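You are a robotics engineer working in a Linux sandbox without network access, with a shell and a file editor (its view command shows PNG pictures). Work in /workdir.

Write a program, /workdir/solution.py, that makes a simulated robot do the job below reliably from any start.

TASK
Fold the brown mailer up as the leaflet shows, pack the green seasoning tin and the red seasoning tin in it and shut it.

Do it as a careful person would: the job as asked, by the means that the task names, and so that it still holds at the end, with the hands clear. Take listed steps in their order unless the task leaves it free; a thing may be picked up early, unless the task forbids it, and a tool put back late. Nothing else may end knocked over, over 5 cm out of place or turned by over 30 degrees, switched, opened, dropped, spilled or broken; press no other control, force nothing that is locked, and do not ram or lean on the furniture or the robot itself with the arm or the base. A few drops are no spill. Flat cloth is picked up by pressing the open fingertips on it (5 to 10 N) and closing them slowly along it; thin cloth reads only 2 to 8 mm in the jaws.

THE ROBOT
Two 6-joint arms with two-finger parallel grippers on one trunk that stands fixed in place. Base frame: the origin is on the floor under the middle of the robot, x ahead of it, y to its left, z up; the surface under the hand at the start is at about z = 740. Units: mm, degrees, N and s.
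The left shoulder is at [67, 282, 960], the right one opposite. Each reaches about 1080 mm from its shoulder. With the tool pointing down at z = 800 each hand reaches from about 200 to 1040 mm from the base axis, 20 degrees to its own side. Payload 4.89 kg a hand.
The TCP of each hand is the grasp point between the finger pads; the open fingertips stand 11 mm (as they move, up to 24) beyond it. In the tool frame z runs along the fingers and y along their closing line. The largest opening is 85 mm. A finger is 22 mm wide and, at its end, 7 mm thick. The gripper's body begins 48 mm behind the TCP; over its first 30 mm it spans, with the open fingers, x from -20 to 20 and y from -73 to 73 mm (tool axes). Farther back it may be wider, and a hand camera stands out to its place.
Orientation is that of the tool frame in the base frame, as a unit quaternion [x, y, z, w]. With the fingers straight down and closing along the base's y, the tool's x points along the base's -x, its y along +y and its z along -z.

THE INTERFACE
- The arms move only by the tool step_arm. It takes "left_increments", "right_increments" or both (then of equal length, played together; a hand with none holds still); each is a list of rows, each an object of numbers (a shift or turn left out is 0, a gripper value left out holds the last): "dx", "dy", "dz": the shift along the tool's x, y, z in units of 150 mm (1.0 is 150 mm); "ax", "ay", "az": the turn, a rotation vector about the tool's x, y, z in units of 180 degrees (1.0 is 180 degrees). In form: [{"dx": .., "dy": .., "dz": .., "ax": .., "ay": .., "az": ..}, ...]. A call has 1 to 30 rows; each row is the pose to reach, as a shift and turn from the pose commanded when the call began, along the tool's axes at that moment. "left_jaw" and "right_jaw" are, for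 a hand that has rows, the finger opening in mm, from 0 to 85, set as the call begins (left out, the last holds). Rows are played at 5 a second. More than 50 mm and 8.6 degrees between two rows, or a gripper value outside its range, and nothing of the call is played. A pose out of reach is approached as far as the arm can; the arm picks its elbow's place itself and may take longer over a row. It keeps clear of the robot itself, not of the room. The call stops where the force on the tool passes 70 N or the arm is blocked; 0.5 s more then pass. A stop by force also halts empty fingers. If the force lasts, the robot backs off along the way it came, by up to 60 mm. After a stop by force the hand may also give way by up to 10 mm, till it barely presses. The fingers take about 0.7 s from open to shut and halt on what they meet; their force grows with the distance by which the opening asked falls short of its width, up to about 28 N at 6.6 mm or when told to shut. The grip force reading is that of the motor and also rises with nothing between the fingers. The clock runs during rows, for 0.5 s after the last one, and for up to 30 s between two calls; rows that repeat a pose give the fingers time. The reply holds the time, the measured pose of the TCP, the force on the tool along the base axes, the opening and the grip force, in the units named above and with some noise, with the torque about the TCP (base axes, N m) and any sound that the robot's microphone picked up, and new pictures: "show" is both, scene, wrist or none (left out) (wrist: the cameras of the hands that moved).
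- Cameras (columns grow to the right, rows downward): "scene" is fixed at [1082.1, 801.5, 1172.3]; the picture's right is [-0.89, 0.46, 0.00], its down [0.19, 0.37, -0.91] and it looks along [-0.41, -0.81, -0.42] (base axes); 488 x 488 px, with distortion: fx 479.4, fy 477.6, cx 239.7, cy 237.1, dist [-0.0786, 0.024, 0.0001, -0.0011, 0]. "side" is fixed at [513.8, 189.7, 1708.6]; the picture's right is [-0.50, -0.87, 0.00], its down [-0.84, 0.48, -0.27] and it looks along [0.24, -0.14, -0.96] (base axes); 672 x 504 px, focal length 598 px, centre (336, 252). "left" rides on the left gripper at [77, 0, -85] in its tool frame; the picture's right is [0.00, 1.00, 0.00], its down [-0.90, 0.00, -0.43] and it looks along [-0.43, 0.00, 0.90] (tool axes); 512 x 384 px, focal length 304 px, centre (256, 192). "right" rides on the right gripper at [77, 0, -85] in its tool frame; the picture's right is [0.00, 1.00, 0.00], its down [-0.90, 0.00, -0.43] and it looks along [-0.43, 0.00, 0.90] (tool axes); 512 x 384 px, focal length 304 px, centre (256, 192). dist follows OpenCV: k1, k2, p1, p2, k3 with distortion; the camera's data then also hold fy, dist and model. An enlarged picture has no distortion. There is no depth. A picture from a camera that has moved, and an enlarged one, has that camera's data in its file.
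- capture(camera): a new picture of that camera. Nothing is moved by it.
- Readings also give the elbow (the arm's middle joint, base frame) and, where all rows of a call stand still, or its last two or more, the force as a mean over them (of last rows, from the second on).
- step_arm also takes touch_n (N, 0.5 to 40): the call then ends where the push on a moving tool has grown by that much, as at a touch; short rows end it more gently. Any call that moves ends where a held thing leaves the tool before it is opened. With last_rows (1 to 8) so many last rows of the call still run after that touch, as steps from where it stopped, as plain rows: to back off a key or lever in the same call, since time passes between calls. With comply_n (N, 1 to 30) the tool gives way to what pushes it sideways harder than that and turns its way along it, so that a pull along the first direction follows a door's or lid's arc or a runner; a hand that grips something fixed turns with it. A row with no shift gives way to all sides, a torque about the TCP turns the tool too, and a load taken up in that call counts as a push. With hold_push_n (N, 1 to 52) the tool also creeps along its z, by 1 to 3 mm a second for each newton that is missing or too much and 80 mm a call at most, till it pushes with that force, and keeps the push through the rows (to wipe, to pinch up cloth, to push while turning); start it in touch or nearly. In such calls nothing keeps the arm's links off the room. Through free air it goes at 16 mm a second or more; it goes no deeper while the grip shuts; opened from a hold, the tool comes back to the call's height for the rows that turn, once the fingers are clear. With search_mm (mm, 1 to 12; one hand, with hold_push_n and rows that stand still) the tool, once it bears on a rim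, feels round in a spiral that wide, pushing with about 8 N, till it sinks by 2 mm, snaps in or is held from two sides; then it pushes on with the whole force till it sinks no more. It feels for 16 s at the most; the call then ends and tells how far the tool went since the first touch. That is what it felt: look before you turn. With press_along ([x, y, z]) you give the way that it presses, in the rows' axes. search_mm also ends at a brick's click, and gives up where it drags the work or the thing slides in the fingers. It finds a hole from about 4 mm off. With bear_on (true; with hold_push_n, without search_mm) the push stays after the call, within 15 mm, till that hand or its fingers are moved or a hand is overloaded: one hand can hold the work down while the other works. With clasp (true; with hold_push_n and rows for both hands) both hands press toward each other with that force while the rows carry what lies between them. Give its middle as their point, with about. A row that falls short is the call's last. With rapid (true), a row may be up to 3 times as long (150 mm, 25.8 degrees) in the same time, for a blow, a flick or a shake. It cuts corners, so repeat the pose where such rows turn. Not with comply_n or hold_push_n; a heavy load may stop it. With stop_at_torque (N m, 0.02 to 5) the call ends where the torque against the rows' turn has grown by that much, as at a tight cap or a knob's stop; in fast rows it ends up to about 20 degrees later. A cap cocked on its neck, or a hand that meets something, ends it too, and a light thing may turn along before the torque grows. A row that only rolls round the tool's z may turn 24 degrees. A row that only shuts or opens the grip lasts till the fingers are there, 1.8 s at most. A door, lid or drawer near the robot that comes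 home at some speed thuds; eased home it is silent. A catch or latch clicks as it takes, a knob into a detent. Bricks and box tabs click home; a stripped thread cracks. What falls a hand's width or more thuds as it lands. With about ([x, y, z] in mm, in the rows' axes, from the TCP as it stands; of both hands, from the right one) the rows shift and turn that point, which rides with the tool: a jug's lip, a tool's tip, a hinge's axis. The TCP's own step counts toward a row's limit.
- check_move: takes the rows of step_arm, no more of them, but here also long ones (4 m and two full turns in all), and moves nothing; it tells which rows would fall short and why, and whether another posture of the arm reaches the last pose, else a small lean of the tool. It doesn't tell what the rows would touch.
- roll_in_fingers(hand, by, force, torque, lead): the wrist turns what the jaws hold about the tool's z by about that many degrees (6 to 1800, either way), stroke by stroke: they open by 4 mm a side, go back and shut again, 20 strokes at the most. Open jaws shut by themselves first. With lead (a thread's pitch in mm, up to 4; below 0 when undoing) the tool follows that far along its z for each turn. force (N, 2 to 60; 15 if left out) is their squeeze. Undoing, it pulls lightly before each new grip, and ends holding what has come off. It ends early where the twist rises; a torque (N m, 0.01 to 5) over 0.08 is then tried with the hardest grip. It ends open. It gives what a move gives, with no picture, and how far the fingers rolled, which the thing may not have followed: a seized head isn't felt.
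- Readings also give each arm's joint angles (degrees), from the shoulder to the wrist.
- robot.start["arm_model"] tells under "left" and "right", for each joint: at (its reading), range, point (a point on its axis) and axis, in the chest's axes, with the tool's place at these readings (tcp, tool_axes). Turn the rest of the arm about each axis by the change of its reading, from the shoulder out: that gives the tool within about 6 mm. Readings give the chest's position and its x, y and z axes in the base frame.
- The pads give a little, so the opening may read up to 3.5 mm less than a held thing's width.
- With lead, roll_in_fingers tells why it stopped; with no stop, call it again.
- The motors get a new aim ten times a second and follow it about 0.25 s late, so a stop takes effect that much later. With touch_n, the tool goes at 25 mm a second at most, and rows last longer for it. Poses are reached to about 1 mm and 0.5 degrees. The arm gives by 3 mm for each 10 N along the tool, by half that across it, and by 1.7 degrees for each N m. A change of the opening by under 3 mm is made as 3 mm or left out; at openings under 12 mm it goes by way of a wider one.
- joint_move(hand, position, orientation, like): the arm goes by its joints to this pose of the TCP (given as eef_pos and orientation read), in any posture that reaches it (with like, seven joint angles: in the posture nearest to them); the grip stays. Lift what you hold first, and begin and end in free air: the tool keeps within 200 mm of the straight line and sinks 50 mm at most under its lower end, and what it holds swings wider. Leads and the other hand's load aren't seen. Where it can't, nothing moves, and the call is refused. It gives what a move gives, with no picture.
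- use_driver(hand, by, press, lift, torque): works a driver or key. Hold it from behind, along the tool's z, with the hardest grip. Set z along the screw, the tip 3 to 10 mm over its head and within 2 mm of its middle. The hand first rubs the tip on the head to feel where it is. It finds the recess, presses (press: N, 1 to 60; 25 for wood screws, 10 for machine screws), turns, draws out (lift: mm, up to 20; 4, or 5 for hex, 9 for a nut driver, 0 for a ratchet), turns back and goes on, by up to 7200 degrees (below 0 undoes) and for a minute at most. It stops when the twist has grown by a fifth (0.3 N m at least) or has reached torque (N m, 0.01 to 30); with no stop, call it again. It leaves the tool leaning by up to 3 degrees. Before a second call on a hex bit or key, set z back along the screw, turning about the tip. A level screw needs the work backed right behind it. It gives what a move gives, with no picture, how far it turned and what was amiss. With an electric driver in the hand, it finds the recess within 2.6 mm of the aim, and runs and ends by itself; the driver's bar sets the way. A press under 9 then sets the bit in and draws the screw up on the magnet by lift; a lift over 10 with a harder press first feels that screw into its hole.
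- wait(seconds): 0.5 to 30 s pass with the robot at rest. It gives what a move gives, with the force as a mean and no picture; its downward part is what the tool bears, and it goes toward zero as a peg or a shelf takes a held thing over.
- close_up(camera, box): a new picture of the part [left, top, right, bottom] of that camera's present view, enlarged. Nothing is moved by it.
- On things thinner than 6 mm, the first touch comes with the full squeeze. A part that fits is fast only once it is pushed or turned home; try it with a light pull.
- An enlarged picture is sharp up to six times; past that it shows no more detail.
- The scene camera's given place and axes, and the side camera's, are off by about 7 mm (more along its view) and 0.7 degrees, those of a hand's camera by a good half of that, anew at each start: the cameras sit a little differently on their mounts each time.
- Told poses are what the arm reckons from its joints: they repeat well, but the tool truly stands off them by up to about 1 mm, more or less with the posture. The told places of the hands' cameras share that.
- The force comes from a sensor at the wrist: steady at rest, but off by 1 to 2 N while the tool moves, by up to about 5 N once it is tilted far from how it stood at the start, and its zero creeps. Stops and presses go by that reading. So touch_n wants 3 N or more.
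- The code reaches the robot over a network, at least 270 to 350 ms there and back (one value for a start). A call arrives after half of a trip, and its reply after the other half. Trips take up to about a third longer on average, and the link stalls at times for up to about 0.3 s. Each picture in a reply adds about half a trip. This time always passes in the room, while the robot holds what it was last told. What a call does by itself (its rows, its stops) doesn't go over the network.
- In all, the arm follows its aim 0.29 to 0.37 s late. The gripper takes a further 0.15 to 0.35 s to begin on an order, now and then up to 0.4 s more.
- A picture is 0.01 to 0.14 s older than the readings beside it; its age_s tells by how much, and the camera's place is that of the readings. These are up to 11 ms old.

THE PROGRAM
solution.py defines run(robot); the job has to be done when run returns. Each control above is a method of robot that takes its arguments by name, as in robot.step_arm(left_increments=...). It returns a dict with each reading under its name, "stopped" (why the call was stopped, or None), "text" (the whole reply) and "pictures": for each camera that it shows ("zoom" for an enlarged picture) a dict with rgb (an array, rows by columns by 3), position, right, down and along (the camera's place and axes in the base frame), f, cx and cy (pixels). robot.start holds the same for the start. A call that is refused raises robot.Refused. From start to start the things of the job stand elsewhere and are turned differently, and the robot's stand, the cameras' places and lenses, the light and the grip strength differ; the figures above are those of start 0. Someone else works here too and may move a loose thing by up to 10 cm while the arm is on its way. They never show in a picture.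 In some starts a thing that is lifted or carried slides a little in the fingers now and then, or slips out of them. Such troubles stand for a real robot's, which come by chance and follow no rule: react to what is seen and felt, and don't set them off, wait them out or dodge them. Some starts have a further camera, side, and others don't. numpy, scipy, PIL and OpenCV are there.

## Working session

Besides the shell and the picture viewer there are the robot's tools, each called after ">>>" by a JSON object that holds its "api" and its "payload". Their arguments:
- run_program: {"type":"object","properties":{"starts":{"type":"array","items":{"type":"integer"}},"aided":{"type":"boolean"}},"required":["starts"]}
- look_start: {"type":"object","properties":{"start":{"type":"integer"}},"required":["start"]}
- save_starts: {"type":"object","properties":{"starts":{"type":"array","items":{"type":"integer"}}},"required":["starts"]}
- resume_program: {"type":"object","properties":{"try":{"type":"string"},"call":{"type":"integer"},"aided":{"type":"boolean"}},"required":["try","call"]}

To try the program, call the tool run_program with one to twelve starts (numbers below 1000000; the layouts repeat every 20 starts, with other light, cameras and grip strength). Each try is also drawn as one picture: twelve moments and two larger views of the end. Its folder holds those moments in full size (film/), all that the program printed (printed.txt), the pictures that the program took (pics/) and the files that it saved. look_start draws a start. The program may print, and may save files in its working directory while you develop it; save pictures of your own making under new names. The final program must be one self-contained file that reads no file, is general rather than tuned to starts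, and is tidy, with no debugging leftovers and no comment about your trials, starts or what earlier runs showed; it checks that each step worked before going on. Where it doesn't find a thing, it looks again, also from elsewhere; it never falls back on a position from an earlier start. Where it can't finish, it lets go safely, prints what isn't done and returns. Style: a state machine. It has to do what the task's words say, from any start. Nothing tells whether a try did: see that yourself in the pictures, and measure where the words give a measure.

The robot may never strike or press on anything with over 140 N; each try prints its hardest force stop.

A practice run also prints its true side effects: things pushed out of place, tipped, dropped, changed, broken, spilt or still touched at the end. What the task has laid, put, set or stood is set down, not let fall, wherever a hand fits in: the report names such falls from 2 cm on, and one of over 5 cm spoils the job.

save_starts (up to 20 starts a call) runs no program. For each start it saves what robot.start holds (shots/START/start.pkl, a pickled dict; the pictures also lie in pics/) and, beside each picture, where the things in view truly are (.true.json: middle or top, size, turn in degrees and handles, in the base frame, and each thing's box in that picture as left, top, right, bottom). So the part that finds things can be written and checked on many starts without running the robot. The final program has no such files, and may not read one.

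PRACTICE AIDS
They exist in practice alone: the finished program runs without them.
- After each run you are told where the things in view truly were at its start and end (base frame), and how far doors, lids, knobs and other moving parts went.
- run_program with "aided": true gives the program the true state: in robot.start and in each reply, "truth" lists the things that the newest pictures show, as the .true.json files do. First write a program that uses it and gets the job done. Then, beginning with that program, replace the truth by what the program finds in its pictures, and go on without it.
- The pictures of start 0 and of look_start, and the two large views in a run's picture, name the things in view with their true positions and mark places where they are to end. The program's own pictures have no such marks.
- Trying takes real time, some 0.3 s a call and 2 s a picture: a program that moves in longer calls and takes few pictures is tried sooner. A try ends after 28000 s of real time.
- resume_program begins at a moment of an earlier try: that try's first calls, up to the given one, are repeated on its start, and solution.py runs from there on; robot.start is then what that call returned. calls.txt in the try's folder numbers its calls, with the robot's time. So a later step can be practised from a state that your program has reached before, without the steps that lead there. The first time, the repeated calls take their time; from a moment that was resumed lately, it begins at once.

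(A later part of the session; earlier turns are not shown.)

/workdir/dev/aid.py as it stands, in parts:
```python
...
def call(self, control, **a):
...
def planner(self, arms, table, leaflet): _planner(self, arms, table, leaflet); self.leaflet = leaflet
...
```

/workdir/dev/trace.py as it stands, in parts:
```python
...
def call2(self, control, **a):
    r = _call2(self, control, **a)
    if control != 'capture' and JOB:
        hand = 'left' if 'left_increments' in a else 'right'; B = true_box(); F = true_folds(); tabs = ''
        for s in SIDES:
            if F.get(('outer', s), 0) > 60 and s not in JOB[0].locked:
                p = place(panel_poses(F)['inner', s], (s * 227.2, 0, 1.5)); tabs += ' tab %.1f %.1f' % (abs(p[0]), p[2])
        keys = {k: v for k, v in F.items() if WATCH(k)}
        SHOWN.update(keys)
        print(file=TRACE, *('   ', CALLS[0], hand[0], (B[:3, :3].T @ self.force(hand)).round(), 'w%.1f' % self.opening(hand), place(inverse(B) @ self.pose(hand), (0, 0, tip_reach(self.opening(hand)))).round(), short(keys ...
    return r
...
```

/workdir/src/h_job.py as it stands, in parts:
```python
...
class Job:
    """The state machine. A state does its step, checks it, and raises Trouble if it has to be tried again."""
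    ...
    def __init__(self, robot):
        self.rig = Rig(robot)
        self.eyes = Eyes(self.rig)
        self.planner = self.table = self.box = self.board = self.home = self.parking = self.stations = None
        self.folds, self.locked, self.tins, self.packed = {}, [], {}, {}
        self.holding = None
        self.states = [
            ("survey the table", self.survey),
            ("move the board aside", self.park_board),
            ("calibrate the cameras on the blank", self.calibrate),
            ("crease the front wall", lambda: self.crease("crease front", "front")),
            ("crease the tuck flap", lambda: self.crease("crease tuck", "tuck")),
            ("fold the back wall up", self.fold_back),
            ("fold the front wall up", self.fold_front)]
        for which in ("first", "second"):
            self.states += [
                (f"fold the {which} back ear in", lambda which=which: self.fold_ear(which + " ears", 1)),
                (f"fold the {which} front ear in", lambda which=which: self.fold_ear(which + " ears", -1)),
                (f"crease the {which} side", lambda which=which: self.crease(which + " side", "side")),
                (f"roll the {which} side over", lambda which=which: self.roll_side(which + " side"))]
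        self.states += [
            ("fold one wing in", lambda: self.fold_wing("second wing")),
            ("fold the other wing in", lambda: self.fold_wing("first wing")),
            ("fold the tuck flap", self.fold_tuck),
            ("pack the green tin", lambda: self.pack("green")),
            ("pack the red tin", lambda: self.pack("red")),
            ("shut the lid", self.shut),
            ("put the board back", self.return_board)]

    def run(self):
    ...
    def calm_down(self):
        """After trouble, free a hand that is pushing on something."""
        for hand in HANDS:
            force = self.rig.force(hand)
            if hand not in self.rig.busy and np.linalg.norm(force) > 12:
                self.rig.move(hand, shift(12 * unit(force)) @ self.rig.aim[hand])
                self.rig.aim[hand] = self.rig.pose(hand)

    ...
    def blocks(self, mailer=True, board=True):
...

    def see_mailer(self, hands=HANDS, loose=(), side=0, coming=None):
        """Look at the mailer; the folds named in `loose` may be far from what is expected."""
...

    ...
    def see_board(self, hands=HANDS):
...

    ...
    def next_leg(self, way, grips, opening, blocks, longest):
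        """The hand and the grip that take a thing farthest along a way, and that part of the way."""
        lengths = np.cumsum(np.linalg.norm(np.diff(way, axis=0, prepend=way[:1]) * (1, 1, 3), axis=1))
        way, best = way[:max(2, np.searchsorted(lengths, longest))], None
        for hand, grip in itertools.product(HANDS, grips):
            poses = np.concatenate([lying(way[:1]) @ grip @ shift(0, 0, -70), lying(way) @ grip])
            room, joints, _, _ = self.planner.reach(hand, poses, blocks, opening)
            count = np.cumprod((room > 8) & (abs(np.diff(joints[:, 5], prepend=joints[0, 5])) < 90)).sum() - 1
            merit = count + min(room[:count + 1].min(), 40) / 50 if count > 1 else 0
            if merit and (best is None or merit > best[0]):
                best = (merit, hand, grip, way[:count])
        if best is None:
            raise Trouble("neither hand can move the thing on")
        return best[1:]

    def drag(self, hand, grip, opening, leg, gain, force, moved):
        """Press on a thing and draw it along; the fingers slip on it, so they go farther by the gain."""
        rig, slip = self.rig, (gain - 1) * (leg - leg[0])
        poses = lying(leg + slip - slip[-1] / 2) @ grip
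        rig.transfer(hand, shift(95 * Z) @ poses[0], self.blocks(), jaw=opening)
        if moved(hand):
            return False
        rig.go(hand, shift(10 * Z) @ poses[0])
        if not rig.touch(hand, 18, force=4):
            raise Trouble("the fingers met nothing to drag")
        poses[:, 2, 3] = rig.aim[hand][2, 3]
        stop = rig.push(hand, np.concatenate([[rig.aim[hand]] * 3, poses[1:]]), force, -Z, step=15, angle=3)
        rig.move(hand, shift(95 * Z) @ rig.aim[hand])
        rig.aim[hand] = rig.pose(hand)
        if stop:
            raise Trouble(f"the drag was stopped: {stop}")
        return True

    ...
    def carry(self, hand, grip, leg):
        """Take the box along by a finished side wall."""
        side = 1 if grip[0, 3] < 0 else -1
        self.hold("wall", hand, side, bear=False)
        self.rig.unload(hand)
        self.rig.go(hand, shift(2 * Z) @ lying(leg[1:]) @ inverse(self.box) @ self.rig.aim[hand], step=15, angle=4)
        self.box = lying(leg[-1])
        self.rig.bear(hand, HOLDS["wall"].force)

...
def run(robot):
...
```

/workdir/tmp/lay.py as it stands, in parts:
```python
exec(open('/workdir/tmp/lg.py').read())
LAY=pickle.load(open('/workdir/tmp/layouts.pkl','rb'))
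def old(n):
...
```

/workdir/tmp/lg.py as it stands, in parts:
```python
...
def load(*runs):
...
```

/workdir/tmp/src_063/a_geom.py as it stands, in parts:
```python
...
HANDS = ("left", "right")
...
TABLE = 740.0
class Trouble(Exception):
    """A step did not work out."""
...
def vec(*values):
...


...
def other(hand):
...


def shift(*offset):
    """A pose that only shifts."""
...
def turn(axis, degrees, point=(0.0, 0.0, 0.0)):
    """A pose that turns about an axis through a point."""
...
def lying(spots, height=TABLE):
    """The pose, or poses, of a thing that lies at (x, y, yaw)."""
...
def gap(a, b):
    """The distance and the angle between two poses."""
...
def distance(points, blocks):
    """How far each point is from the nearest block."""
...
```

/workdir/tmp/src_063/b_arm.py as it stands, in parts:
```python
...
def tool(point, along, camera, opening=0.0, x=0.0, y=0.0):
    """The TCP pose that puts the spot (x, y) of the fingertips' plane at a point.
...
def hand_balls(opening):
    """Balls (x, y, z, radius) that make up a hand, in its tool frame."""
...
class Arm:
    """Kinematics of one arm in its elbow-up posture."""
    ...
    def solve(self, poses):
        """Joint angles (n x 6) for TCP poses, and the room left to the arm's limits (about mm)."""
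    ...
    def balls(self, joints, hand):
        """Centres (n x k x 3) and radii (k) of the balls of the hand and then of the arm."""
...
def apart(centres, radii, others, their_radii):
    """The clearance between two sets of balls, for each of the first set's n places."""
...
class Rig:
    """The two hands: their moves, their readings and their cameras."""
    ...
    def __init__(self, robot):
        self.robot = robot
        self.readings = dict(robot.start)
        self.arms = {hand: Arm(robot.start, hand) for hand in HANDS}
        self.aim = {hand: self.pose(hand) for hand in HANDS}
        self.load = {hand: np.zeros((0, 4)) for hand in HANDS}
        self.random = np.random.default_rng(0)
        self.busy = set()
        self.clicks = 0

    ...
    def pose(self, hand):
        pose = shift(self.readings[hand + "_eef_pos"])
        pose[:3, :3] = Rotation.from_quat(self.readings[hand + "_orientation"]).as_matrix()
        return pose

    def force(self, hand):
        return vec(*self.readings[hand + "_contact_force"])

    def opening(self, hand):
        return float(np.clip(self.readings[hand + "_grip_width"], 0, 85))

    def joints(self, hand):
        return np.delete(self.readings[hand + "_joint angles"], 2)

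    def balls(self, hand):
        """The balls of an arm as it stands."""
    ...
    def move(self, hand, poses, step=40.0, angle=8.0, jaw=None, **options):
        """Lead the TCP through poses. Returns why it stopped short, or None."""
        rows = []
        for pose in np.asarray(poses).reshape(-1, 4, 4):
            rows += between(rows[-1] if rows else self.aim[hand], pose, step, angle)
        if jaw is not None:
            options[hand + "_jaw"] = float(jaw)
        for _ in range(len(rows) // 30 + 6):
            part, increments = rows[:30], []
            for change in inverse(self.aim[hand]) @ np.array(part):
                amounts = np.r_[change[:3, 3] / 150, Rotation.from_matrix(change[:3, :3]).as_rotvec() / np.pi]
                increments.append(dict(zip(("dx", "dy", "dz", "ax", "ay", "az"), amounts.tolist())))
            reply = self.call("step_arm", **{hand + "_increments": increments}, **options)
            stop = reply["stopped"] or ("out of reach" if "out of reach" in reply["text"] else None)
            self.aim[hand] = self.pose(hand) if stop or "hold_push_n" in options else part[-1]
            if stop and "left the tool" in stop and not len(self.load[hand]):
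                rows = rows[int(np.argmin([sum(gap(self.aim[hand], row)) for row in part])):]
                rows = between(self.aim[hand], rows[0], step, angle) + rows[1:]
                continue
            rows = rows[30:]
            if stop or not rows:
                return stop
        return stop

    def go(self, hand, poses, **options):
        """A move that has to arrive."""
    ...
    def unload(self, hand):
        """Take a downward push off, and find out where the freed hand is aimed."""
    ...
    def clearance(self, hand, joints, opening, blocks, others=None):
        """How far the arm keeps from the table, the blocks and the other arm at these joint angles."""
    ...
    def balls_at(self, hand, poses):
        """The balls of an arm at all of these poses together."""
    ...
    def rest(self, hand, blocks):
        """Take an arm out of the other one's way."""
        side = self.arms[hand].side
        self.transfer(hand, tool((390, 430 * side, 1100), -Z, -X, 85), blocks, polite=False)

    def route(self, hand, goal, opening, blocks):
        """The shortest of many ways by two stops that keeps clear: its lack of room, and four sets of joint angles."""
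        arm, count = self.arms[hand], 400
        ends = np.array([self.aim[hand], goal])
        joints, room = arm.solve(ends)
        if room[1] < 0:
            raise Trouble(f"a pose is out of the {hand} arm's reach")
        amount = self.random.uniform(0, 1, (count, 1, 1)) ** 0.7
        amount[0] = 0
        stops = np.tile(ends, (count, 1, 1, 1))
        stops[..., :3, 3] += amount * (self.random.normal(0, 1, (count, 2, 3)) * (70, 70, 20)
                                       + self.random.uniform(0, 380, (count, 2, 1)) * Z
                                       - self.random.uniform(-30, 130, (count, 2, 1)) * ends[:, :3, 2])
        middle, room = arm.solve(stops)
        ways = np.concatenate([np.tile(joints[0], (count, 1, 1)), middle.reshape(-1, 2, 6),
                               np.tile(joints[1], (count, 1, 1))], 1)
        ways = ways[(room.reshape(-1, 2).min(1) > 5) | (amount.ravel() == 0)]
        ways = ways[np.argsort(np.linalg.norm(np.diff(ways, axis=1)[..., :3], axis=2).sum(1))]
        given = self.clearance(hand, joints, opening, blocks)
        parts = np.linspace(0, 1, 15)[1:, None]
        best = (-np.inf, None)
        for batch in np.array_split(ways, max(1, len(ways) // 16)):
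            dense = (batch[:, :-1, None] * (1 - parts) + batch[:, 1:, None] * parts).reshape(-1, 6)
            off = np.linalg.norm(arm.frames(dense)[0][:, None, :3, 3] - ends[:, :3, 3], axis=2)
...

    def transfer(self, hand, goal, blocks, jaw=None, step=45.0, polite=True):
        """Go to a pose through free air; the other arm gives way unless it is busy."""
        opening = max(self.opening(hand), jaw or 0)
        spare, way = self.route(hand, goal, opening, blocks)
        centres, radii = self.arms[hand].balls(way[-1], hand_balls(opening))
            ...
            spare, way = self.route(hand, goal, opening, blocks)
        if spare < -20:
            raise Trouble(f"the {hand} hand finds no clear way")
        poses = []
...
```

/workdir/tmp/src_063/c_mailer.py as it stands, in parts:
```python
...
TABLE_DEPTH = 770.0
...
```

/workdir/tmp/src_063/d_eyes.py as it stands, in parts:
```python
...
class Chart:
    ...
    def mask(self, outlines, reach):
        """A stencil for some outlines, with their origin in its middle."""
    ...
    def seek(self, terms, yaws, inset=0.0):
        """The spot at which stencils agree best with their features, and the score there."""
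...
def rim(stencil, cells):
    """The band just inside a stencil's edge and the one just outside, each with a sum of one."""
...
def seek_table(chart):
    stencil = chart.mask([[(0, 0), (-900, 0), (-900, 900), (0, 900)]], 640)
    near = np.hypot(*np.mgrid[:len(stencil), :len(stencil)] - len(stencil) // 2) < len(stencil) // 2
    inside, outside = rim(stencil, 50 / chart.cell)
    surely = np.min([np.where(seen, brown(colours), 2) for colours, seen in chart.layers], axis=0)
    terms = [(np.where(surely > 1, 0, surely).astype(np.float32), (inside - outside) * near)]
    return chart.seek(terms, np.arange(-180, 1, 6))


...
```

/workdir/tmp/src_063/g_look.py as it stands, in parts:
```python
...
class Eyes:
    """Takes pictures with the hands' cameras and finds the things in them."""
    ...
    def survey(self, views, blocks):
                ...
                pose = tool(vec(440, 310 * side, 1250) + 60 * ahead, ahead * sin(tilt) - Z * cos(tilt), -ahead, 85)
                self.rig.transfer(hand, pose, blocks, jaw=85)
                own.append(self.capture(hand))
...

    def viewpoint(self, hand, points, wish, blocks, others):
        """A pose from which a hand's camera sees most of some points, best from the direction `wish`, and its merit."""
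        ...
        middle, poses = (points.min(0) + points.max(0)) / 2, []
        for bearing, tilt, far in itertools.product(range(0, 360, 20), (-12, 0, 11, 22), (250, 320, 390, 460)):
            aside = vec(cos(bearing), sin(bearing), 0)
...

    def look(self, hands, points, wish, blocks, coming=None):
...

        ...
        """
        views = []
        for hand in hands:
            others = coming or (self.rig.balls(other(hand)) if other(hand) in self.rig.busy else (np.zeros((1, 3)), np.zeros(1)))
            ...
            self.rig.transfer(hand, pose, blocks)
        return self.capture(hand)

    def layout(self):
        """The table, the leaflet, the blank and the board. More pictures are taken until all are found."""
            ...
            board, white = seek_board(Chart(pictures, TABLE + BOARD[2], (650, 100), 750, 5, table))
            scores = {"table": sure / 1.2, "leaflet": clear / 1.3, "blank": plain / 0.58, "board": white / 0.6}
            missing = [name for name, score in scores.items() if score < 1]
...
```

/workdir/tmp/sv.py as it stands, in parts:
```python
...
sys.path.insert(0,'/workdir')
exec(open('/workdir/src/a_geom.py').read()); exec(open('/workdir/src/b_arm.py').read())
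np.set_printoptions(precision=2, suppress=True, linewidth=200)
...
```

View /workdir/tmp/m.png

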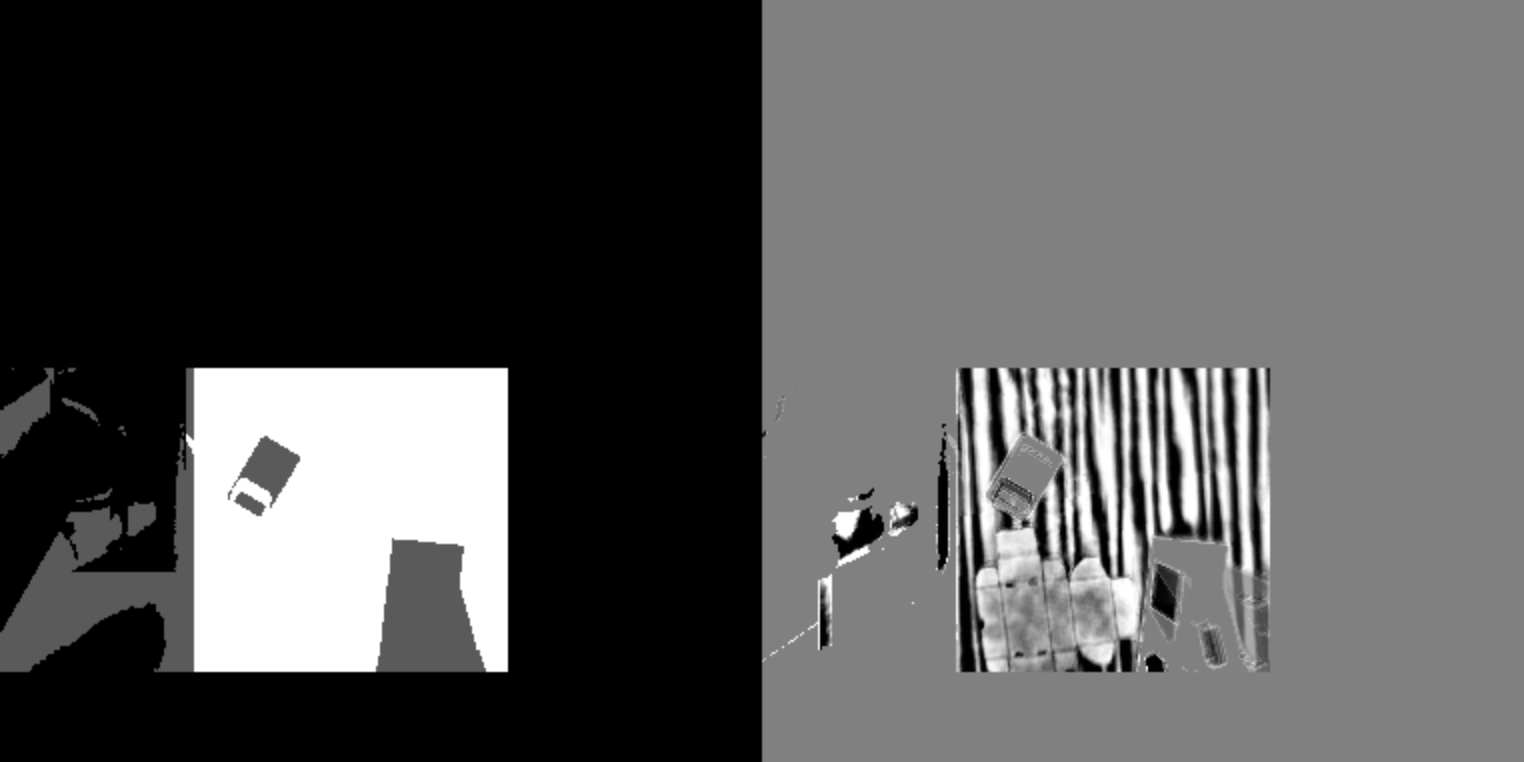

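```bash
cd /workdir && python3 - <<'E'
s=open('src/d_eyes.py').read()
s=s.replace("""    stencil = chart.mask([[(0, 0), (-900, 0), (-900, 900), (0, 900)]], 640)
    near = np.hypot(*np.mgrid[:len(stencil), :len(stencil)] - len(stencil) // 2) < len(stencil) // 2
    inside, outside = rim(stencil, 50 / chart.cell)
""","""    stencil = chart.mask([[(0, 0), (-2000, 0), (-2000, TABLE_DEPTH), (0, TABLE_DEPTH)]], 960)
    near = np.hypot(*np.mgrid[:len(stencil), :len(stencil)] - len(stencil) // 2) < len(stencil) // 2
    inside, outside = rim(stencil, 50 / chart.cell)
""").replace("chart.seek(terms, np.arange(-180, 1, 6))","chart.seek(terms, np.arange(-156, -23, 6))")
open('src/d_eyes.py','w').write(s)
E
(python3 tmp/lay.py 058_start8 064_start1 064_start2 064_start3 0 1 2 3 4 5 6 7 8 > tmp/o1.txt &  python3 tmp/lay.py 9 10 11 12 13 14 15 16 17 18 19 > tmp/o2.txt; wait); cat tmp/o1.txt tmp/o2.txt
```

```text
8 6 table   8   0 1.36 | leaf   5   1 1.98 | blank   4   0 0.85 | board   5   2 1.34
1 6 table   0   0 1.29 | leaf   5   0 1.97 | blank   5   0 0.80 | board   2  -1 1.30
2 6 table  16   1 1.36 | leaf   5   0 1.97 | blank   2   0 0.74 | board   7  -1 0.89
3 6 table   8   0 1.27 | leaf   5   1 1.95 | blank   6  -1 0.74 | board   6   0 1.31
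3 14 table  16   1 1.33 | leaf   5   1 1.97 | blank   1   0 0.73 | board   1   0 1.10
0 old table   8   0 1.16 | leaf   5  -2 1.45 | blank   6   0 0.74 | board   8  -3 1.34
1 old table   0   0 1.01 | leaf   7   0 1.70 | blank   5   0 0.74 | board   2   0 1.15
2 old table   0   0 1.20 | leaf  15   4 1.23 | blank   2   0 0.81 | board   1   0 0.97
3 old table  25   2 1.04 | leaf   5   1 1.96 | blank 649 -175 0.57 | board   4   0 1.25
4 old table   0   0 1.21 | leaf 420 -10 0.75 | blank   4  -1 0.65 | board   9   3 0.78
5 old table   0   0 1.24 | leaf  14   4 1.09 | blank   5  -1 0.81 | board   2   0 1.23
6 old table   0   0 0.93 | leaf   7   0 1.70 | blank   8   0 0.80 | board   2  -1 1.46
7 old table   0   0 0.98 | leaf   7   0 1.44 | blank   7   0 0.89 | board   2   1 1.42
8 old table   0   0 1.15 | leaf  49  24 0.89 | blank   4  -1 0.74 | board   2   2 1.51
9 old table   0   0 1.21 | leaf  10   1 1.92 | blank   0   1 0.62 | board   2   2 1.31
10 old table   8  -1 1.20 | leaf   5   0 1.08 | blank  15   0 0.79 | board   5   2 1.01
11 old table   8   0 1.28 | leaf  10   3 1.51 | blank   1   0 0.81 | board   2   1 1.44
12 old table   8   0 1.17 | leaf   0   0 1.48 | blank   4   0 0.84 | board   2   0 1.42
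13 old table   8   1 1.22 | leaf  22   1 1.20 | blank   5   0 0.71 | board   6   0 0.99
14 old table   0   0 1.22 | leaf  14   2 1.16 | blank   2   0 0.87 | board   5   1 1.25
15 old table   0   0 1.02 | leaf   0   2 1.48 | blank   4   1 0.95 | board   1   2 1.49
16 old table   0   0 1.14 | leaf   7   0 1.37 | blank   8  -1 0.63 | board   5  -1 0.95
17 old table   0  -1 1.12 | leaf  25  -1 1.82 | blank   7  -1 0.61 | board   5  -1 1.04
18 old table   0   0 1.18 | leaf   0  -1 1.76 | blank   4   1 0.72 | board   5   0 1.17
19 old table   0   0 1.30 | leaf  15   2 1.17 | blank   3   0 0.66 | board   5  -1 1.11
```

```bash
cd /workdir && sed -i 's|"table": sure / 1.2|"table": sure / 0.85|' src/g_look.py && python3 - <<'E'
s=open('src/h_job.py').read()
s=s.replace("""        for hand in HANDS:
            self.see_mailer([hand])
        self.see_board()
        self.parking""","""        self.see_mailer()
        self.see_board()
        self.parking""")
open('src/h_job.py','w').write(s)
E
cat > tmp/dry.py <<'E'
exec(open('/workdir/tmp/lg.py').read())
import time,traceback,inspect
LAY=pickle.load(open('/workdir/tmp/layouts.pkl','rb'))
class Fake:
    class Refused(Exception): pass
    def __init__(s,n):
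        s.start=pickle.load(open('/workdir/shots/%d/start.pkl'%n,'rb')); s.arms={h:Arm(s.start,h) for h in HANDS}; s.r=dict(s.start); s.calls=0; s.rows=0; s.cmd={}; s.notes=[]; s.caps=0
        for h in HANDS:
            s.cmd[h]=shift(s.r[h+'_eef_pos']); s.cmd[h][:3,:3]=Rotation.from_quat(s.r[h+'_orientation']).as_matrix()
    def reply(s,**k): s.calls+=1; return dict(s.r,**{'stopped':None,'text':'',**k})
    def wait(s,seconds): return s.reply()
    def capture(s,camera): s.caps+=1; return s.reply()
    def step_arm(s,**a):
        h='left' if 'left_increments' in a else 'right'; P=[]; who=[f.name for f in traceback.extract_stack()]
        for r in a[h+'_increments']:
            T=shift(r['dx']*150,r['dy']*150,r['dz']*150); T[:3,:3]=Rotation.from_rotvec(vec(r['ax'],r['ay'],r['az'])*np.pi).as_matrix(); P.append(s.cmd[h]@T)
        s.rows+=len(P); stop=None; text=''
        if 'touch_n' in a: P=[shift(0,0,8)@P[-1]]; stop='touch'
        j,room=s.arms[h].solve(np.array([s.cmd[h]]+P)); where=[w for w in who if hasattr(Job,w) or hasattr(Eyes,w)][-2:]
        if room[1:].min()<0: s.notes.append('%s reach %.0f %s'%(h,room[1:].min(),where))
        if abs(np.diff(j,axis=0)).max()>60: s.notes.append('%s jump %s'%(h,where))
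        if s.job.planner:
            shape=hand_balls(30); c,rad=s.arms[h].balls(j[1:],shape); o=s.job.rig.balls(other(h)); k=len(shape)-3
            m={'room':(distance(c,s.job.planner.blocks)-rad).min(),'arms':min(apart(c[:,k:],rad[k:],*o).min(),apart(c,rad,o[0][k:],o[1][k:]).min()),'table':(c[:,k:,2]-rad[k:]).min()-TABLE,'hands':apart(c,rad,*o).min()+12}
            for key,v in m.items():
                if v<0: s.notes.append('%s %s %.0f %s'%(h,key,v,where))
        s.cmd[h]=P[-1]; s.r[h+'_eef_pos']=P[-1][:3,3].tolist(); s.r[h+'_orientation']=Rotation.from_matrix(P[-1][:3,:3]).as_quat().tolist(); s.r[h+'_joint angles']=np.insert(j[-1],2,0).tolist()
        s.r[h+'_contact_force']=[0,0,a['hold_push_n'] if a.get('bear_on') else 0]
        if h+'_jaw' in a:
            w=a[h+'_jaw']; s.r[h+'_grip_width']=9.1 if w<9 and ('hold' in who or 'roll_side' in who) and 'transfer' not in who else 3.1 if w==0 and 'fold_tuck' in who and 'hold' not in who else 54 if w==40 and 'pick' in who else w
        if 'roll_side' in who and a.get('hold_push_n',0)>40: text='heard: click, click'
        return s.reply(stopped=stop,text=text)
def fake_eyes(n,job,robot):
    l=LAY[n]; rng=np.random.default_rng(n+SEED)
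    def layout(self):
        for h in HANDS: self.rig.transfer(h,tool((440,310*self.rig.arms[h].side,1250),-Z,-X,85),[],jaw=85)
        return lying(l['table']+rng.normal(0,1,3)*(5,5,.5)),lying(l['leaflet']+rng.normal(0,1,3)*(4,4,1)),l['blank'].copy(),l['board'].copy()
    Eyes.layout=layout; Eyes.capture=lambda self,hand:self.rig.call('capture',camera=hand)
    Eyes.mailer=lambda self,p,box,folds,*a,**k:(box@lying(rng.normal(0,1,3)*(1,1,.3),0),folds)
    Eyes.board=lambda self,p,spot:spot; Eyes.calibrate=lambda self,p,box:box; Eyes.held_tin=lambda self,p,c,grip:grip
    Eyes.tin=lambda self,p,c,pose,board:lying(board,TABLE+7)@shift(0,50 if c=='red' else -50,0)@turn(Z,90) if gap(pose,lying(board,TABLE+7))[0]<20 else pose
    if os.path.exists('/workdir/tmp/dry_more.py'): exec(open('/workdir/tmp/dry_more.py').read(),{**globals(),**locals()})
SEED=int(os.environ.get('SEED',0))
_p=print
def print(*a,**k):
    if a[0]!='done:': _p('  ',*a,**k)
for n in map(int,sys.argv[1:]):
    t=time.time(); robot=Fake(n); job=robot.job=Job(robot); fake_eyes(n,job,robot); job.TRIES=int(os.environ.get('TRIES',2))
    try: job.run()
    except Exception: traceback.print_exc()
    _p(n,'%.0fs calls %d pics %d rows %d'%(time.time()-t,robot.calls,robot.caps,robot.rows),robot.notes[:6],flush=True)
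E
cat > tmp/dryall.sh <<'E'
cd /workdir; (python3 tmp/dry.py 0 1 2 3 4 5 6 7 8 9 > tmp/o1.txt 2>&1 & python3 tmp/dry.py 10 11 12 13 14 15 16 17 18 19 > tmp/o2.txt 2>&1; wait); cat tmp/o1.txt tmp/o2.txt | cut -c1-330
E
python3 tmp/dry.py 8 2 2>&1 | cut -c1-300
```

```text
8 27s calls 345 pics 59 rows 2927 []
   trouble (calibrate the cameras on the blank): the right hand finds no clear way
   trouble (calibrate the cameras on the blank): the right hand finds no clear way
   trouble (put the board back): there is no free way for the board
   NOT DONE: calibrate the cameras on the blank; crease the front wall; crease the tuck flap; fold the back wall up; fold the front wall up; fold the first back ear in; fold the first front ear in; crease the first side; roll the first side over; fold the second back ear in; fold the second front ea
   NOT DONE: take the hands away: the right hand finds no clear way
2 17s calls 45 pics 15 rows 419 []
```

```bash
cd /workdir && cat > tmp/dry_more.py <<'E'
if os.environ.get('DBG') and not hasattr(Rig,'_r'):
    Rig._r=Rig.route
    def route(self,hand,goal,opening,blocks):
        sp,way=self._r(hand,goal,opening,blocks)
        if sp<-5:
            arm=self.arms[hand]; print(hand,'spare %.0f'%sp,'from',self.aim[hand][:3,3],way[0],'to',goal[:3,3],way[-1],'given',self.clearance(hand,way[[0,-1]],opening,blocks),'other',self.aim[other(hand)][:3,3],[f.name for f in traceback.extract_stack()][-5:-2])
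        return sp,way
    Rig.route=route
E
DBG=1 TRIES=1 python3 tmp/dry.py 2 2>&1 | cut -c1-400
```

```text
   right spare -5 from [ 831.3 -448.3  898.3] [ -9.3  48.6  55.1  95.8  99.1 -48.6] to [ 714.2  -26.8 1019.9] [  19.7   45.2   42.4   77.3   86.3 -160.6] given [ 40.5 -52.1] other [ 614.3 -108.9 1019.1] ['run', 'calibrate', 'look']
   right spare -32 from [ 831.3 -448.3  898.3] [ -9.3  48.6  55.1  95.8  99.1 -48.6] to [ 714.2  -26.8 1019.9] [  19.7   45.2   42.4   77.3   86.3 -160.6] given [40.5 99.2] other [ 390.   430.  1111.1] ['run', 'calibrate', 'look']
   trouble (calibrate the cameras on the blank): the right hand finds no clear way
   trouble (put the board back): there is no free way for the board
   NOT DONE: calibrate the cameras on the blank; crease the front wall; crease the tuck flap; fold the back wall up; fold the front wall up; fold the first back ear in; fold the first front ear in; crease the first side; roll the first side over; fold the second back ear in; fold the second front ear in; crease the second side; roll the second side over; fold one wing in; fold the other wing in; f
   right spare -57 from [ 831.3 -448.3  898.3] [ -9.3  48.6  55.1  95.8  99.1 -48.6] to [ 390.  -430.  1111.1] [-25.7 -26.6 114.7  88.1  90.  -25.7] given [ 40.5 150. ] other [ 390.   430.  1111.1] ['run', 'clear_hands', 'rest']
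   NOT DONE: take the hands away: the right hand finds no clear way
2 15s calls 35 pics 11 rows 299 []
```

```bash
cd /workdir && python3 - <<'E'
s=open('src/b_arm.py').read()
old=s[s.index("        amount = self.random.uniform(0, 1, (count, 1, 1)) ** 0.7"):s.index("        middle, room = arm.solve(stops)")]
new='''        amount = self.random.uniform(0, 1, (count, 1, 1)) ** 0.7
        amount[0] = 0
        rising = self.random.choice((1.0, 1.0, 0.1), (count, 2, 1))
        aside = self.random.normal(0, 1, (count, 2, 3)) * (170, 170, 50) * (1 - 0.6 * rising)
        away = (self.random.uniform(0, 380, (count, 2, 1)) * Z
                - self.random.uniform(-30, 130, (count, 2, 1)) * ends[:, :3, 2])
        stops = np.tile(ends, (count, 1, 1, 1))
        stops[..., :3, 3] += amount * (aside + rising * away)
'''
s=s.replace(old,new).replace("arm, count = self.arms[hand], 400","arm, count = self.arms[hand], 1000")
open('src/b_arm.py','w').write(s)
E
DBG=1 bash tmp/dryall.sh
```

```text
Still running in the background as job /tmp/bash_jobs.1000/568bbc931126 (pid 8705).
```

```bash
cd /workdir && sleep 60; cat tmp/o1.txt tmp/o2.txt | cut -c1-300; ps aux | grep dry.py | head -3
```

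```text
0 66s calls 376 pics 65 rows 3102 []
   trouble (crease the front wall): no hand gets a view of the work
   trouble (crease the front wall): no hand gets a view of the work
   trouble (put the board back): there is no free way for the board
   NOT DONE: crease the front wall; crease the tuck flap; fold the back wall up; fold the front wall up; fold the first back ear in; fold the first front ear in; crease the first side; roll the first side over; fold the second back ear in; fold the second front ear in; crease the second side; roll t
1 36s calls 63 pics 17 rows 666 []
   left spare -54 from [723.8  61.5 805.7] [  8.7  68.6  34.2  60.5  60.3 118.6] to [ 636.5 -150.5  805.7] [ 48.1  59.4  67.6 139.1 138.9 -15.8] given [35.7 20.5] other [ 566.3   29.  1029.1] ['crease', 'prepare', 'hold']
   left spare -76 from [469.3 -69.9 794.4] [ 55.9  46.5  99.  147.4 145.  -92.4] to [737.8 116.7 878.5] [  6.3  56.1  45.1  69.9  67.2 -57.5] given [36.3 48.1] other [ 622.6   45.1 1006.4] ['fold_ear', 'prepare', 'hold']
   trouble (fold the second back ear in): a pose is out of the left arm's reach
   trouble (fold the second back ear in): a pose is out of the left arm's reach
   NOT DONE: fold the second back ear in; fold the second front ear in; crease the second side; roll the second side over; fold one wing in; fold the other wing in; fold the tuck flap; pack the green tin; pack the red tin; shut the lid
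2 48s calls 209 pics 37 rows 1944 []
   right spare -5 from [ 440.  -310.  1261.1] [ -3.6 -13.3  84.   70.7  90.   -3.6] to [533.2 205.7 957.5] [  40.8   47.4   48.1   87.1   82.8 -139.7] given [149.9 -46.1] other [ 467.6  119.  1018.5] ['run', 'calibrate', 'look']
   trouble (crease the front wall): no hand gets a view of the work
   trouble (crease the front wall): no hand gets a view of the work
   trouble (put the board back): there is no free way for the board
   NOT DONE: crease the front wall; crease the tuck flap; fold the back wall up; fold the front wall up; fold the first back ear in; fold the first front ear in; crease the first side; roll the first side over; fold the second back ear in; fold the second front ear in; crease the second side; roll t
3 40s calls 69 pics 19 rows 666 []
   left spare -22 from [683.8  25.3 805.7] [  9.8  57.4  58.3  80.3  52.1 130.8] to [ 642.5 -200.2  805.7] [ 50.2  69.   42.4 106.9 139.9   5.9] given [39.1 15.9] other [ 512.1  -15.1 1091.7] ['crease', 'prepare', 'hold']
   left spare -57 from [ 641.5 -202.6  805.7] [ 50.4  69.3  41.8 106.5 139.8   6. ] to [734.1 105.9 794.4] [ 3.  65.4 44.6 65.5 53.5 31.2] given [17.3 36.3] other [ 575.9   17.1 1029.2] ['fold_back', 'prepare', 'hold']
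4 78s calls 383 pics 65 rows 3247 []
   left spare -48 from [485.6 -22.4 794.4] [  51.9   45.1  106.9  163.2  144.2 -103.7] to [762.1 152.  878.5] [  4.   60.4  36.4  63.9  69.8 -61.9] given [36.3 48.1] other [ 644.8   88.4 1006.4] ['fold_ear', 'prepare', 'hold']
5 92s calls 375 pics 65 rows 3120 []
   right spare -7 from [ 440.  -310.  1261.1] [ -3.6 -13.3  84.   70.7  90.   -3.6] to [537.9 200.6 958. ] [  40.3   47.3   48.3   87.1   82.9 -140.2] given [149.9 -61.9] other [ 501.1  117.5 1018.9] ['run', 'calibrate', 'look']
   left spare -7 from [606.5 410.4 878.5] [-25.5  25.5 100.   97.5  63.1 -49.5] to [509.8 205.1 848.4] [  6.8  19.  144.3 198.9  83.9  -8.5] given [46.9 21.4] other [ 544.6  298.  1069.5] ['bring_mailer', 'carry', 'hold']
   left spare -38 from [607.5  75.4 848.4] [ 31.4  33.6 107.  159.7 121.1  56. ] to [ 390.   430.  1111.1] [-25.7 -26.6 114.6  88.1  90.  -25.7] given [-24.3  28.1] other [ 551.8  319.  1002.6] ['hold', 'transfer', 'rest']
   trouble (fold the second back ear in): the left hand finds no clear way
   left spare -84 from [607.5  75.4 848.4] [ 31.4  33.6 107.  159.7 121.1  56. ] to [ 390.   430.  1111.1] [-25.7 -26.6 114.6  88.1  90.  -25.7] given [-24.3  28.1] other [ 551.8  319.  1002.6] ['hold', 'transfer', 'rest']
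   trouble (fold the second back ear in): the left hand finds no clear way
   left spare -57 from [607.5  75.4 848.4] [ 31.4  33.6 107.  159.7 121.1  56. ] to [812.4 239.7 897.6] [  2.3  38.4  78.6 128.5  86.4 162.7] given [-24.3 -29.7] other [ 551.8  319.  1002.6] ['return_board', 'see_board', 'look']
   trouble (put the board back): there is no free way for the board
   NOT DONE: fold the second back ear in; fold the second front ear in; crease the second side; roll the second side over; fold one wing in; fold the other wing in; fold the tuck flap; pack the green tin; pack the red tin; shut the lid; put the board back
6 39s calls 225 pics 41 rows 2154 ["left arms -7 ['bring_mailer', 'carry']", "left arms -19 ['bring_mailer', 'carry']", "left hands -7 ['bring_mailer', 'carry']", "left arms -19 ['bring_mailer', 'carry']", "left hands -7 ['bring_mailer', 'carry']", "left arms -17 ['hold', 'release']"]
   right spare -38 from [ 440.  -310.  1261.1] [ -3.6 -13.3  84.   70.7  90.   -3.6] to [514.5 325.9 963.5] [  49.8   61.5   22.1   83.7   90.  -110.2] given [149.8 -62.9] other [ 490.9  243.5 1018.3] ['run', 'calibrate', 'look']
7 72s calls 369 pics 65 rows 3063 ["right arms -33 ['calibrate', 'look']", "right hands -21 ['calibrate', 'look']", "left arms -31 ['calibrate', 'look']", "left hands -19 ['calibrate', 'look']", "right arms -31 ['calibrate', 'look']", "right hands -19 ['calibrate', 'look']"]
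   right spare -6 from [ 440.  -310.  1261.1] [ -3.7 -13.3  84.   70.7  90.   -3.7] to [640.  -77.  858.4] [ 19.1  33.2  90.  123.3  90.   21.1] given [108.6 -73.2] other [ 633.6 -111.4  967.5] ['park_board', 'move_board', 'drag']
   right spare -15 from [ 390.  -430.  1111.1] [-25.7 -26.5 114.6  88.1  90.  -25.7] to [ 663.6  -21.7 1020. ] [  21.4   37.8   55.1   82.7   86.  -159. ] given [104.1 -63.1] other [ 595.6 -108.3 1018.6] ['run', 'calibrate', 'look']
8 58s calls 345 pics 59 rows 2937 []
   trouble (crease the front wall): no hand gets a view of the work
   trouble (crease the front wall): no hand gets a view of the work
   trouble (put the board back): there is no free way for the board
   NOT DONE: crease the front wall; crease the tuck flap; fold the back wall up; fold the front wall up; fold the first back ear in; fold the first front ear in; crease the first side; roll the first side over; fold the second back ear in; fold the second front ear in; crease the second side; roll t
9 46s calls 70 pics 19 rows 671 []
10 73s calls 372 pics 65 rows 3225 []
11 60s calls 386 pics 67 rows 3179 ["left arms -0 ['hold', 'release']", "left arms -30 ['hold', 'release']", "left hands -18 ['hold', 'release']", "left arms -22 ['prepare', 'hold']", "left hands -10 ['prepare', 'hold']"]
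   right spare -25 from [ 440.  -310.  1261.1] [ -3.7 -13.3  84.   70.7  90.   -3.7] to [609.7 125.9 957.4] [  32.9   46.5   49.5   86.8   84.  -147.5] given [150.1 -52.6] other [ 573.9   43.2 1019.1] ['run', 'calibrate', 'look']
12 58s calls 364 pics 63 rows 3194 ["left arms -5 ['bring_mailer', 'carry']", "left arms -17 ['bring_mailer', 'carry']", "left hands -5 ['bring_mailer', 'carry']", "left arms -17 ['bring_mailer', 'carry']", "left hands -5 ['bring_mailer', 'carry']", "right arms -13 ['run', 'fold_tuck']"]
   right spare -12 from [ 440.  -310.  1261.1] [ -3.6 -13.3  84.   70.7  90.   -3.6] to [527.  -89.  858.4] [ 21.8  21.8 108.6 130.4  90.    7.8] given [ 61.1 -73.4] other [ 533.2 -122.8  967.4] ['park_board', 'move_board', 'drag']
   right spare -8 from [ 540.3 -298.  1057.2] [ -1.6  -6.  111.9 116.8  89.7  -1.5] to [ 819.5 -460.2  903. ] [-15.9  45.1  60.4  96.9  81.7  43.5] given [23.7 40.2] other [ 609.9 -212.7 1118.4] ['pick', 'see_tin', 'look']
13 73s calls 343 pics 59 rows 2939 ["right arms -16 ['move_board', 'drag']", "right hands -4 ['move_board', 'drag']", "right arms -92 ['move_board', 'drag']", "right hands -80 ['move_board', 'drag']", "right arms -71 ['move_board', 'drag']", "right hands -59 ['move_board', 'drag']"]
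   left spare -66 from [ 626.9 -220.7  805.7] [ 51.8  71.8  35.5  98.9 139.5  11. ] to [709.8  90.5 794.4] [ 3.9 60.9 53.9 71.9 51.7 33.6] given [17.3 36.3] other [ 589.1   10.5 1029.2] ['fold_back', 'prepare', 'hold']
14 55s calls 383 pics 65 rows 3416 []
   right spare -9 from [ 440.  -310.  1261.1] [ -3.7 -13.3  84.   70.7  90.   -3.7] to [558.9 199.  957.4] [  39.3   49.6   44.1   85.2   83.1 -141.2] given [150.1 -59.6] other [ 519.5  114.9 1018.4] ['run', 'calibrate', 'look']
   left spare -24 from [506.7  10.  848.4] [ 38.2  29.  120.3 179.1 111.3  32.5] to [ 390.   430.  1111.1] [-25.7 -26.6 114.7  88.1  90.  -25.7] given [21.4 75.1] other [ 543.   232.1 1075.1] ['hold', 'transfer', 'rest']
   trouble (fold the second back ear in): the left hand finds no clear way
   left spare -34 from [506.7  10.  848.4] [ 38.2  29.  120.3 179.1 111.3  32.5] to [ 390.   430.  1111.1] [-25.7 -26.6 114.7  88.1  90.  -25.7] given [21.4 75.1] other [ 543.   232.1 1075.1] ['hold', 'transfer', 'rest']
   trouble (fold the second back ear in): the left hand finds no clear way
   left spare -68 from [506.7  10.  848.4] [ 38.2  29.  120.3 179.1 111.3  32.5] to [837.  287.2 897.3] [ -1.5  40.3  75.3 126.8  85.6 159. ] given [21.4 30.4] other [ 543.   232.1 1075.1] ['return_board', 'see_board', 'look']
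   trouble (put the board back): there is no free way for the board
   NOT DONE: fold the second back ear in; fold the second front ear in; crease the second side; roll the second side over; fold one wing in; fold the other wing in; fold the tuck flap; pack the green tin; pack the red tin; shut the lid; put the board back
15 71s calls 214 pics 39 rows 1963 []
   left spare -37 from [427.2 347.  878.5] [-35.6  -7.6 144.2 121.   54.9 -25.9] to [453.9 121.6 848.4] [ 34.   20.4 135.3 181.3 116.2  42.6] given [46.9 21.4] other [ 428.7  241.8 1068.8] ['bring_mailer', 'carry', 'hold']
   left spare -80 from [582.5  50.4 848.4] [ 34.8  33.2 107.  157.3 122.1  59.8] to [ 390.   430.  1111.1] [-25.7 -26.6 114.6  88.1  90.  -25.7] given [21.4 49.6] other [ 500.3  262.6 1072.2] ['hold', 'transfer', 'rest']
   trouble (fold the second back ear in): the left hand finds no clear way
   left spare -66 from [582.5  50.4 848.4] [ 34.8  33.2 107.  157.3 122.1  59.8] to [ 390.   430.  1111.1] [-25.7 -26.6 114.6  88.1  90.  -25.7] given [21.4 49.6] other [ 500.3  262.6 1072.2] ['hold', 'transfer', 'rest']
   trouble (fold the second back ear in): the left hand finds no clear way
   right spare -6 from [ 500.3  262.6 1072.2] [44.4 51.9 23.9 70.6 79.2 63.9] to [843.5  74.2 898.4] [ 23.   62.9  32.8 107.1  86.5 163.4] given [21.6 52.9] other [582.5  50.4 848.4] ['return_board', 'see_board', 'look']
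   left spare -47 from [582.5  50.4 848.4] [ 34.8  33.2 107.  157.3 122.1  59.8] to [ 390.   430.  1111.1] [-25.7 -26.6 114.6  88.1  90.  -25.7] given [21.4 49.6] other [ 500.3  262.6 1072.2] ['look', 'transfer', 'rest']
   trouble (put the board back): the left hand finds no clear way
   NOT DONE: fold the second back ear in; fold the second front ear in; crease the second side; roll the second side over; fold one wing in; fold the other wing in; fold the tuck flap; pack the green tin; pack the red tin; shut the lid; put the board back
   left spare -39 from [582.5  50.4 848.4] [ 34.8  33.2 107.  157.3 122.1  59.8] to [ 390.   430.  1111.1] [-25.7 -26.6 114.6  88.1  90.  -25.7] given [21.4 49.6] other [ 500.3  262.6 1072.2] ['run', 'clear_hands', 'rest']
   NOT DONE: take the hands away: the left hand finds no clear way
16 61s calls 195 pics 36 rows 1753 []
   left spare -10 from [ 430.6  564.6 1031.4] [-41.  -14.3 118.9 104.5  90.  -21. ] to [436.  179.  858.4] [  15.2    7.1  128.7  135.8   90.  -138.8] given [121.8 -73.2] other [418.1 210.8 968.1] ['park_board', 'move_board', 'drag']
   right spare -7 from [ 419.7   -1.5 1091.5] [ 34.8   0.7 100.3 112.   89.   -5.1] to [627.6  68.8 805.7] [ 15.8  49.2  81.  116.2  41.5 -18.3] given [ 38.4 -79.3] other [512.9  -3.1 805.7] ['crease', 'prepare', 'hold']
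   left spare -21 from [644.9 249.2 996.9] [  3.6  16.9  92.1 109.   90.   23.6] to [857.3  63.4 903.9] [11.9 58.5 37.7 96.6 78.  91.9] given [41.5 27.2] other [ 615.7  114.2 1098.7] ['pick', 'see_tin', 'look']
   left spare -11 from [600.7 245.  928.1] [  4.7  12.3 113.4 136.6  90.9   4.6] to [850.   25.  858.4] [  17.8   64.4   32.    96.3   90.  -136.2] given [104.8 -83.5] other [818.8  51.8 898.2] ['return_board', 'move_board', 'drag']
17 72s calls 381 pics 65 rows 3280 []
   right spare -31 from [ 440.  -310.  1261.1] [ -3.7 -13.3  84.   70.7  90.   -3.7] to [ 598.  -150.   858.4] [ 13.8  25.1 103.5 128.6  90.   26.8] given [ 38.6 -71.5] other [ 592.  -187.   966.8] ['park_board', 'move_board', 'drag']
   right spare -32 from [ 544.6 -411.2  968.2] [-21.2   1.1 115.6 114.3  78.2  78.6] to [ 698.   -26.1 1030.5] [ 22.6  44.7  41.6  74.9  93.6 -17.1] given [ 64.2 -39.2] other [665.  -97.7 956.5] ['run', 'calibrate', 'look']
18 60s calls 380 pics 65 rows 3266 []
19 28s calls 378 pics 65 rows 3210 []
agent     8741  0.0  0.0   4320  2640 ?        S    16:20   0:00 grep dry.py
```

```bash
cd /workdir && python3 - <<'E'
s=open('src/b_arm.py').read()
s=s.replace('''        """Take an arm out of the other one's way."""
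        side = self.arms[hand].side
        self.transfer(hand, tool((390, 430 * side, 1100), -Z, -X, 85), blocks, polite=False)
''','''        """Take an arm out of the other one's way, unless it is busy."""
        pose = tool((340, 540 * self.arms[hand].side, 1120), -Z, -X, 85)
        if hand not in self.busy and gap(pose, self.aim[hand])[0] > 10:
            self.fly(hand, pose, blocks)
''')
a=s.index("    def transfer("); b=s.index("        if spare < -20:")
s=s[:a]+'''    def transfer(self, hand, goal, blocks, **options):
        """Go to a pose near the work, which the other arm leaves first."""
        self.rest(other(hand), blocks)
        self.fly(hand, goal, blocks, **options)

    def fly(self, hand, goal, blocks, jaw=None, step=45.0):
        """Go to a pose through free air."""
        spare, way = self.route(hand, goal, max(self.opening(hand), jaw or 0), blocks)
'''+s[b:].replace("spare < -20","spare < -15")
open('src/b_arm.py','w').write(s)
s=open('src/g_look.py').read()
s=s.replace("self.rig.transfer(hand, pose, blocks, jaw=85)","self.rig.fly(hand, pose, blocks, jaw=85)")
s=s.replace("for bearing, tilt, far in itertools.product(range(0, 360, 20), (-12, 0, 11, 22), (250, 320, 390, 460)):","tilts = (-75, -60, -45, -28, -12, 0, 11, 22)\n        for bearing, tilt, far in itertools.product(range(0, 360, 20), tilts, (250, 320, 390, 460)):")
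a=s.index("        views = []\n"); b=s.index("        return self.capture(hand)\n\n    def layout")
s=s[:a]+'''        rig, views = self.rig, []
        for hand in hands:
            others = coming or (rig.balls(other(hand)) if other(hand) in rig.busy else rig.resting_balls(other(hand)))
            views.append((*self.viewpoint(hand, points, wish, blocks, others), hand))
        pose, _, hand = max(views, key=lambda view: view[1])
        if pose is None:
            raise Trouble("no hand gets a view of the work")
        rig.transfer(hand, pose, blocks)
'''+s[b:]
open('src/g_look.py','w').write(s)
s=open('src/b_arm.py').read()
s=s.replace('''        pose = tool((340, 540 * self.arms[hand].side, 1120), -Z, -X, 85)
        if hand not in self.busy and gap(pose, self.aim[hand])[0] > 10:
            self.fly(hand, pose, blocks)
''','''        if hand not in self.busy:
            self.fly(hand, self.resting[hand], blocks)
''').replace('''        self.load = {''','''        self.resting = {hand: tool((340, 540 * self.arms[hand].side, 1120), -Z, -X, 85) for hand in HANDS}
        self.load = {''').replace('''        """Go to a pose through free air."""
''','''        """Go to a pose through free air."""
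        if sum(gap(goal, self.aim[hand])) < 2 and jaw is None:
            return
''')
open('src/b_arm.py','w').write(s)
s=open('src/g_look.py').read()
s=s.replace("others = coming or (rig.balls(other(hand)) if other(hand) in rig.busy else rig.resting_balls(other(hand)))","""idle = other(hand)
            others = coming or rig.balls_at(idle, rig.aim[idle] if idle in rig.busy else rig.resting[idle])""")
open('src/g_look.py','w').write(s)
s=open('src/h_job.py').read()
s=s.replace('''            self.holding = None
            rig.busy.discard(hand)
''','''            rig.rest(other(hand), self.blocks())
            self.holding = None
            rig.busy.discard(hand)
''').replace('''        self.rig.unload(hand)
        self.rig.go(hand, shift(2 * Z)''','''        self.rig.rest(other(hand), self.blocks())
        self.rig.unload(hand)
        self.rig.go(hand, shift(2 * Z)''').replace("@ grip @ shift(0, 0, -70), lying(way)","@ grip @ shift(0, 0, -90), lying(way)")
open('src/h_job.py','w').write(s)
s=open('tmp/dry.py').read()
s=s.replace("for h in HANDS: self.rig.transfer(h,","for h in HANDS: self.rig.fly(h,")
s=s.replace("    if a[0]!='done:': _p('  ',*a,**k)","    if a[0]!='done:': _p('  ',*(a[:1] if a[0]=='NOT DONE:' else a),**k)")
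s=s.replace("    try: job.run()","    job.give_up=lambda s:None\n    try: job.run()").replace("'TRIES',2","'TRIES',1")
open('tmp/dry.py','w').write(s)
E
(OMP_NUM_THREADS=1 DBG=1 bash tmp/dryall.sh > tmp/dry.txt 2>&1 &) ; echo started
```

```text
started
```

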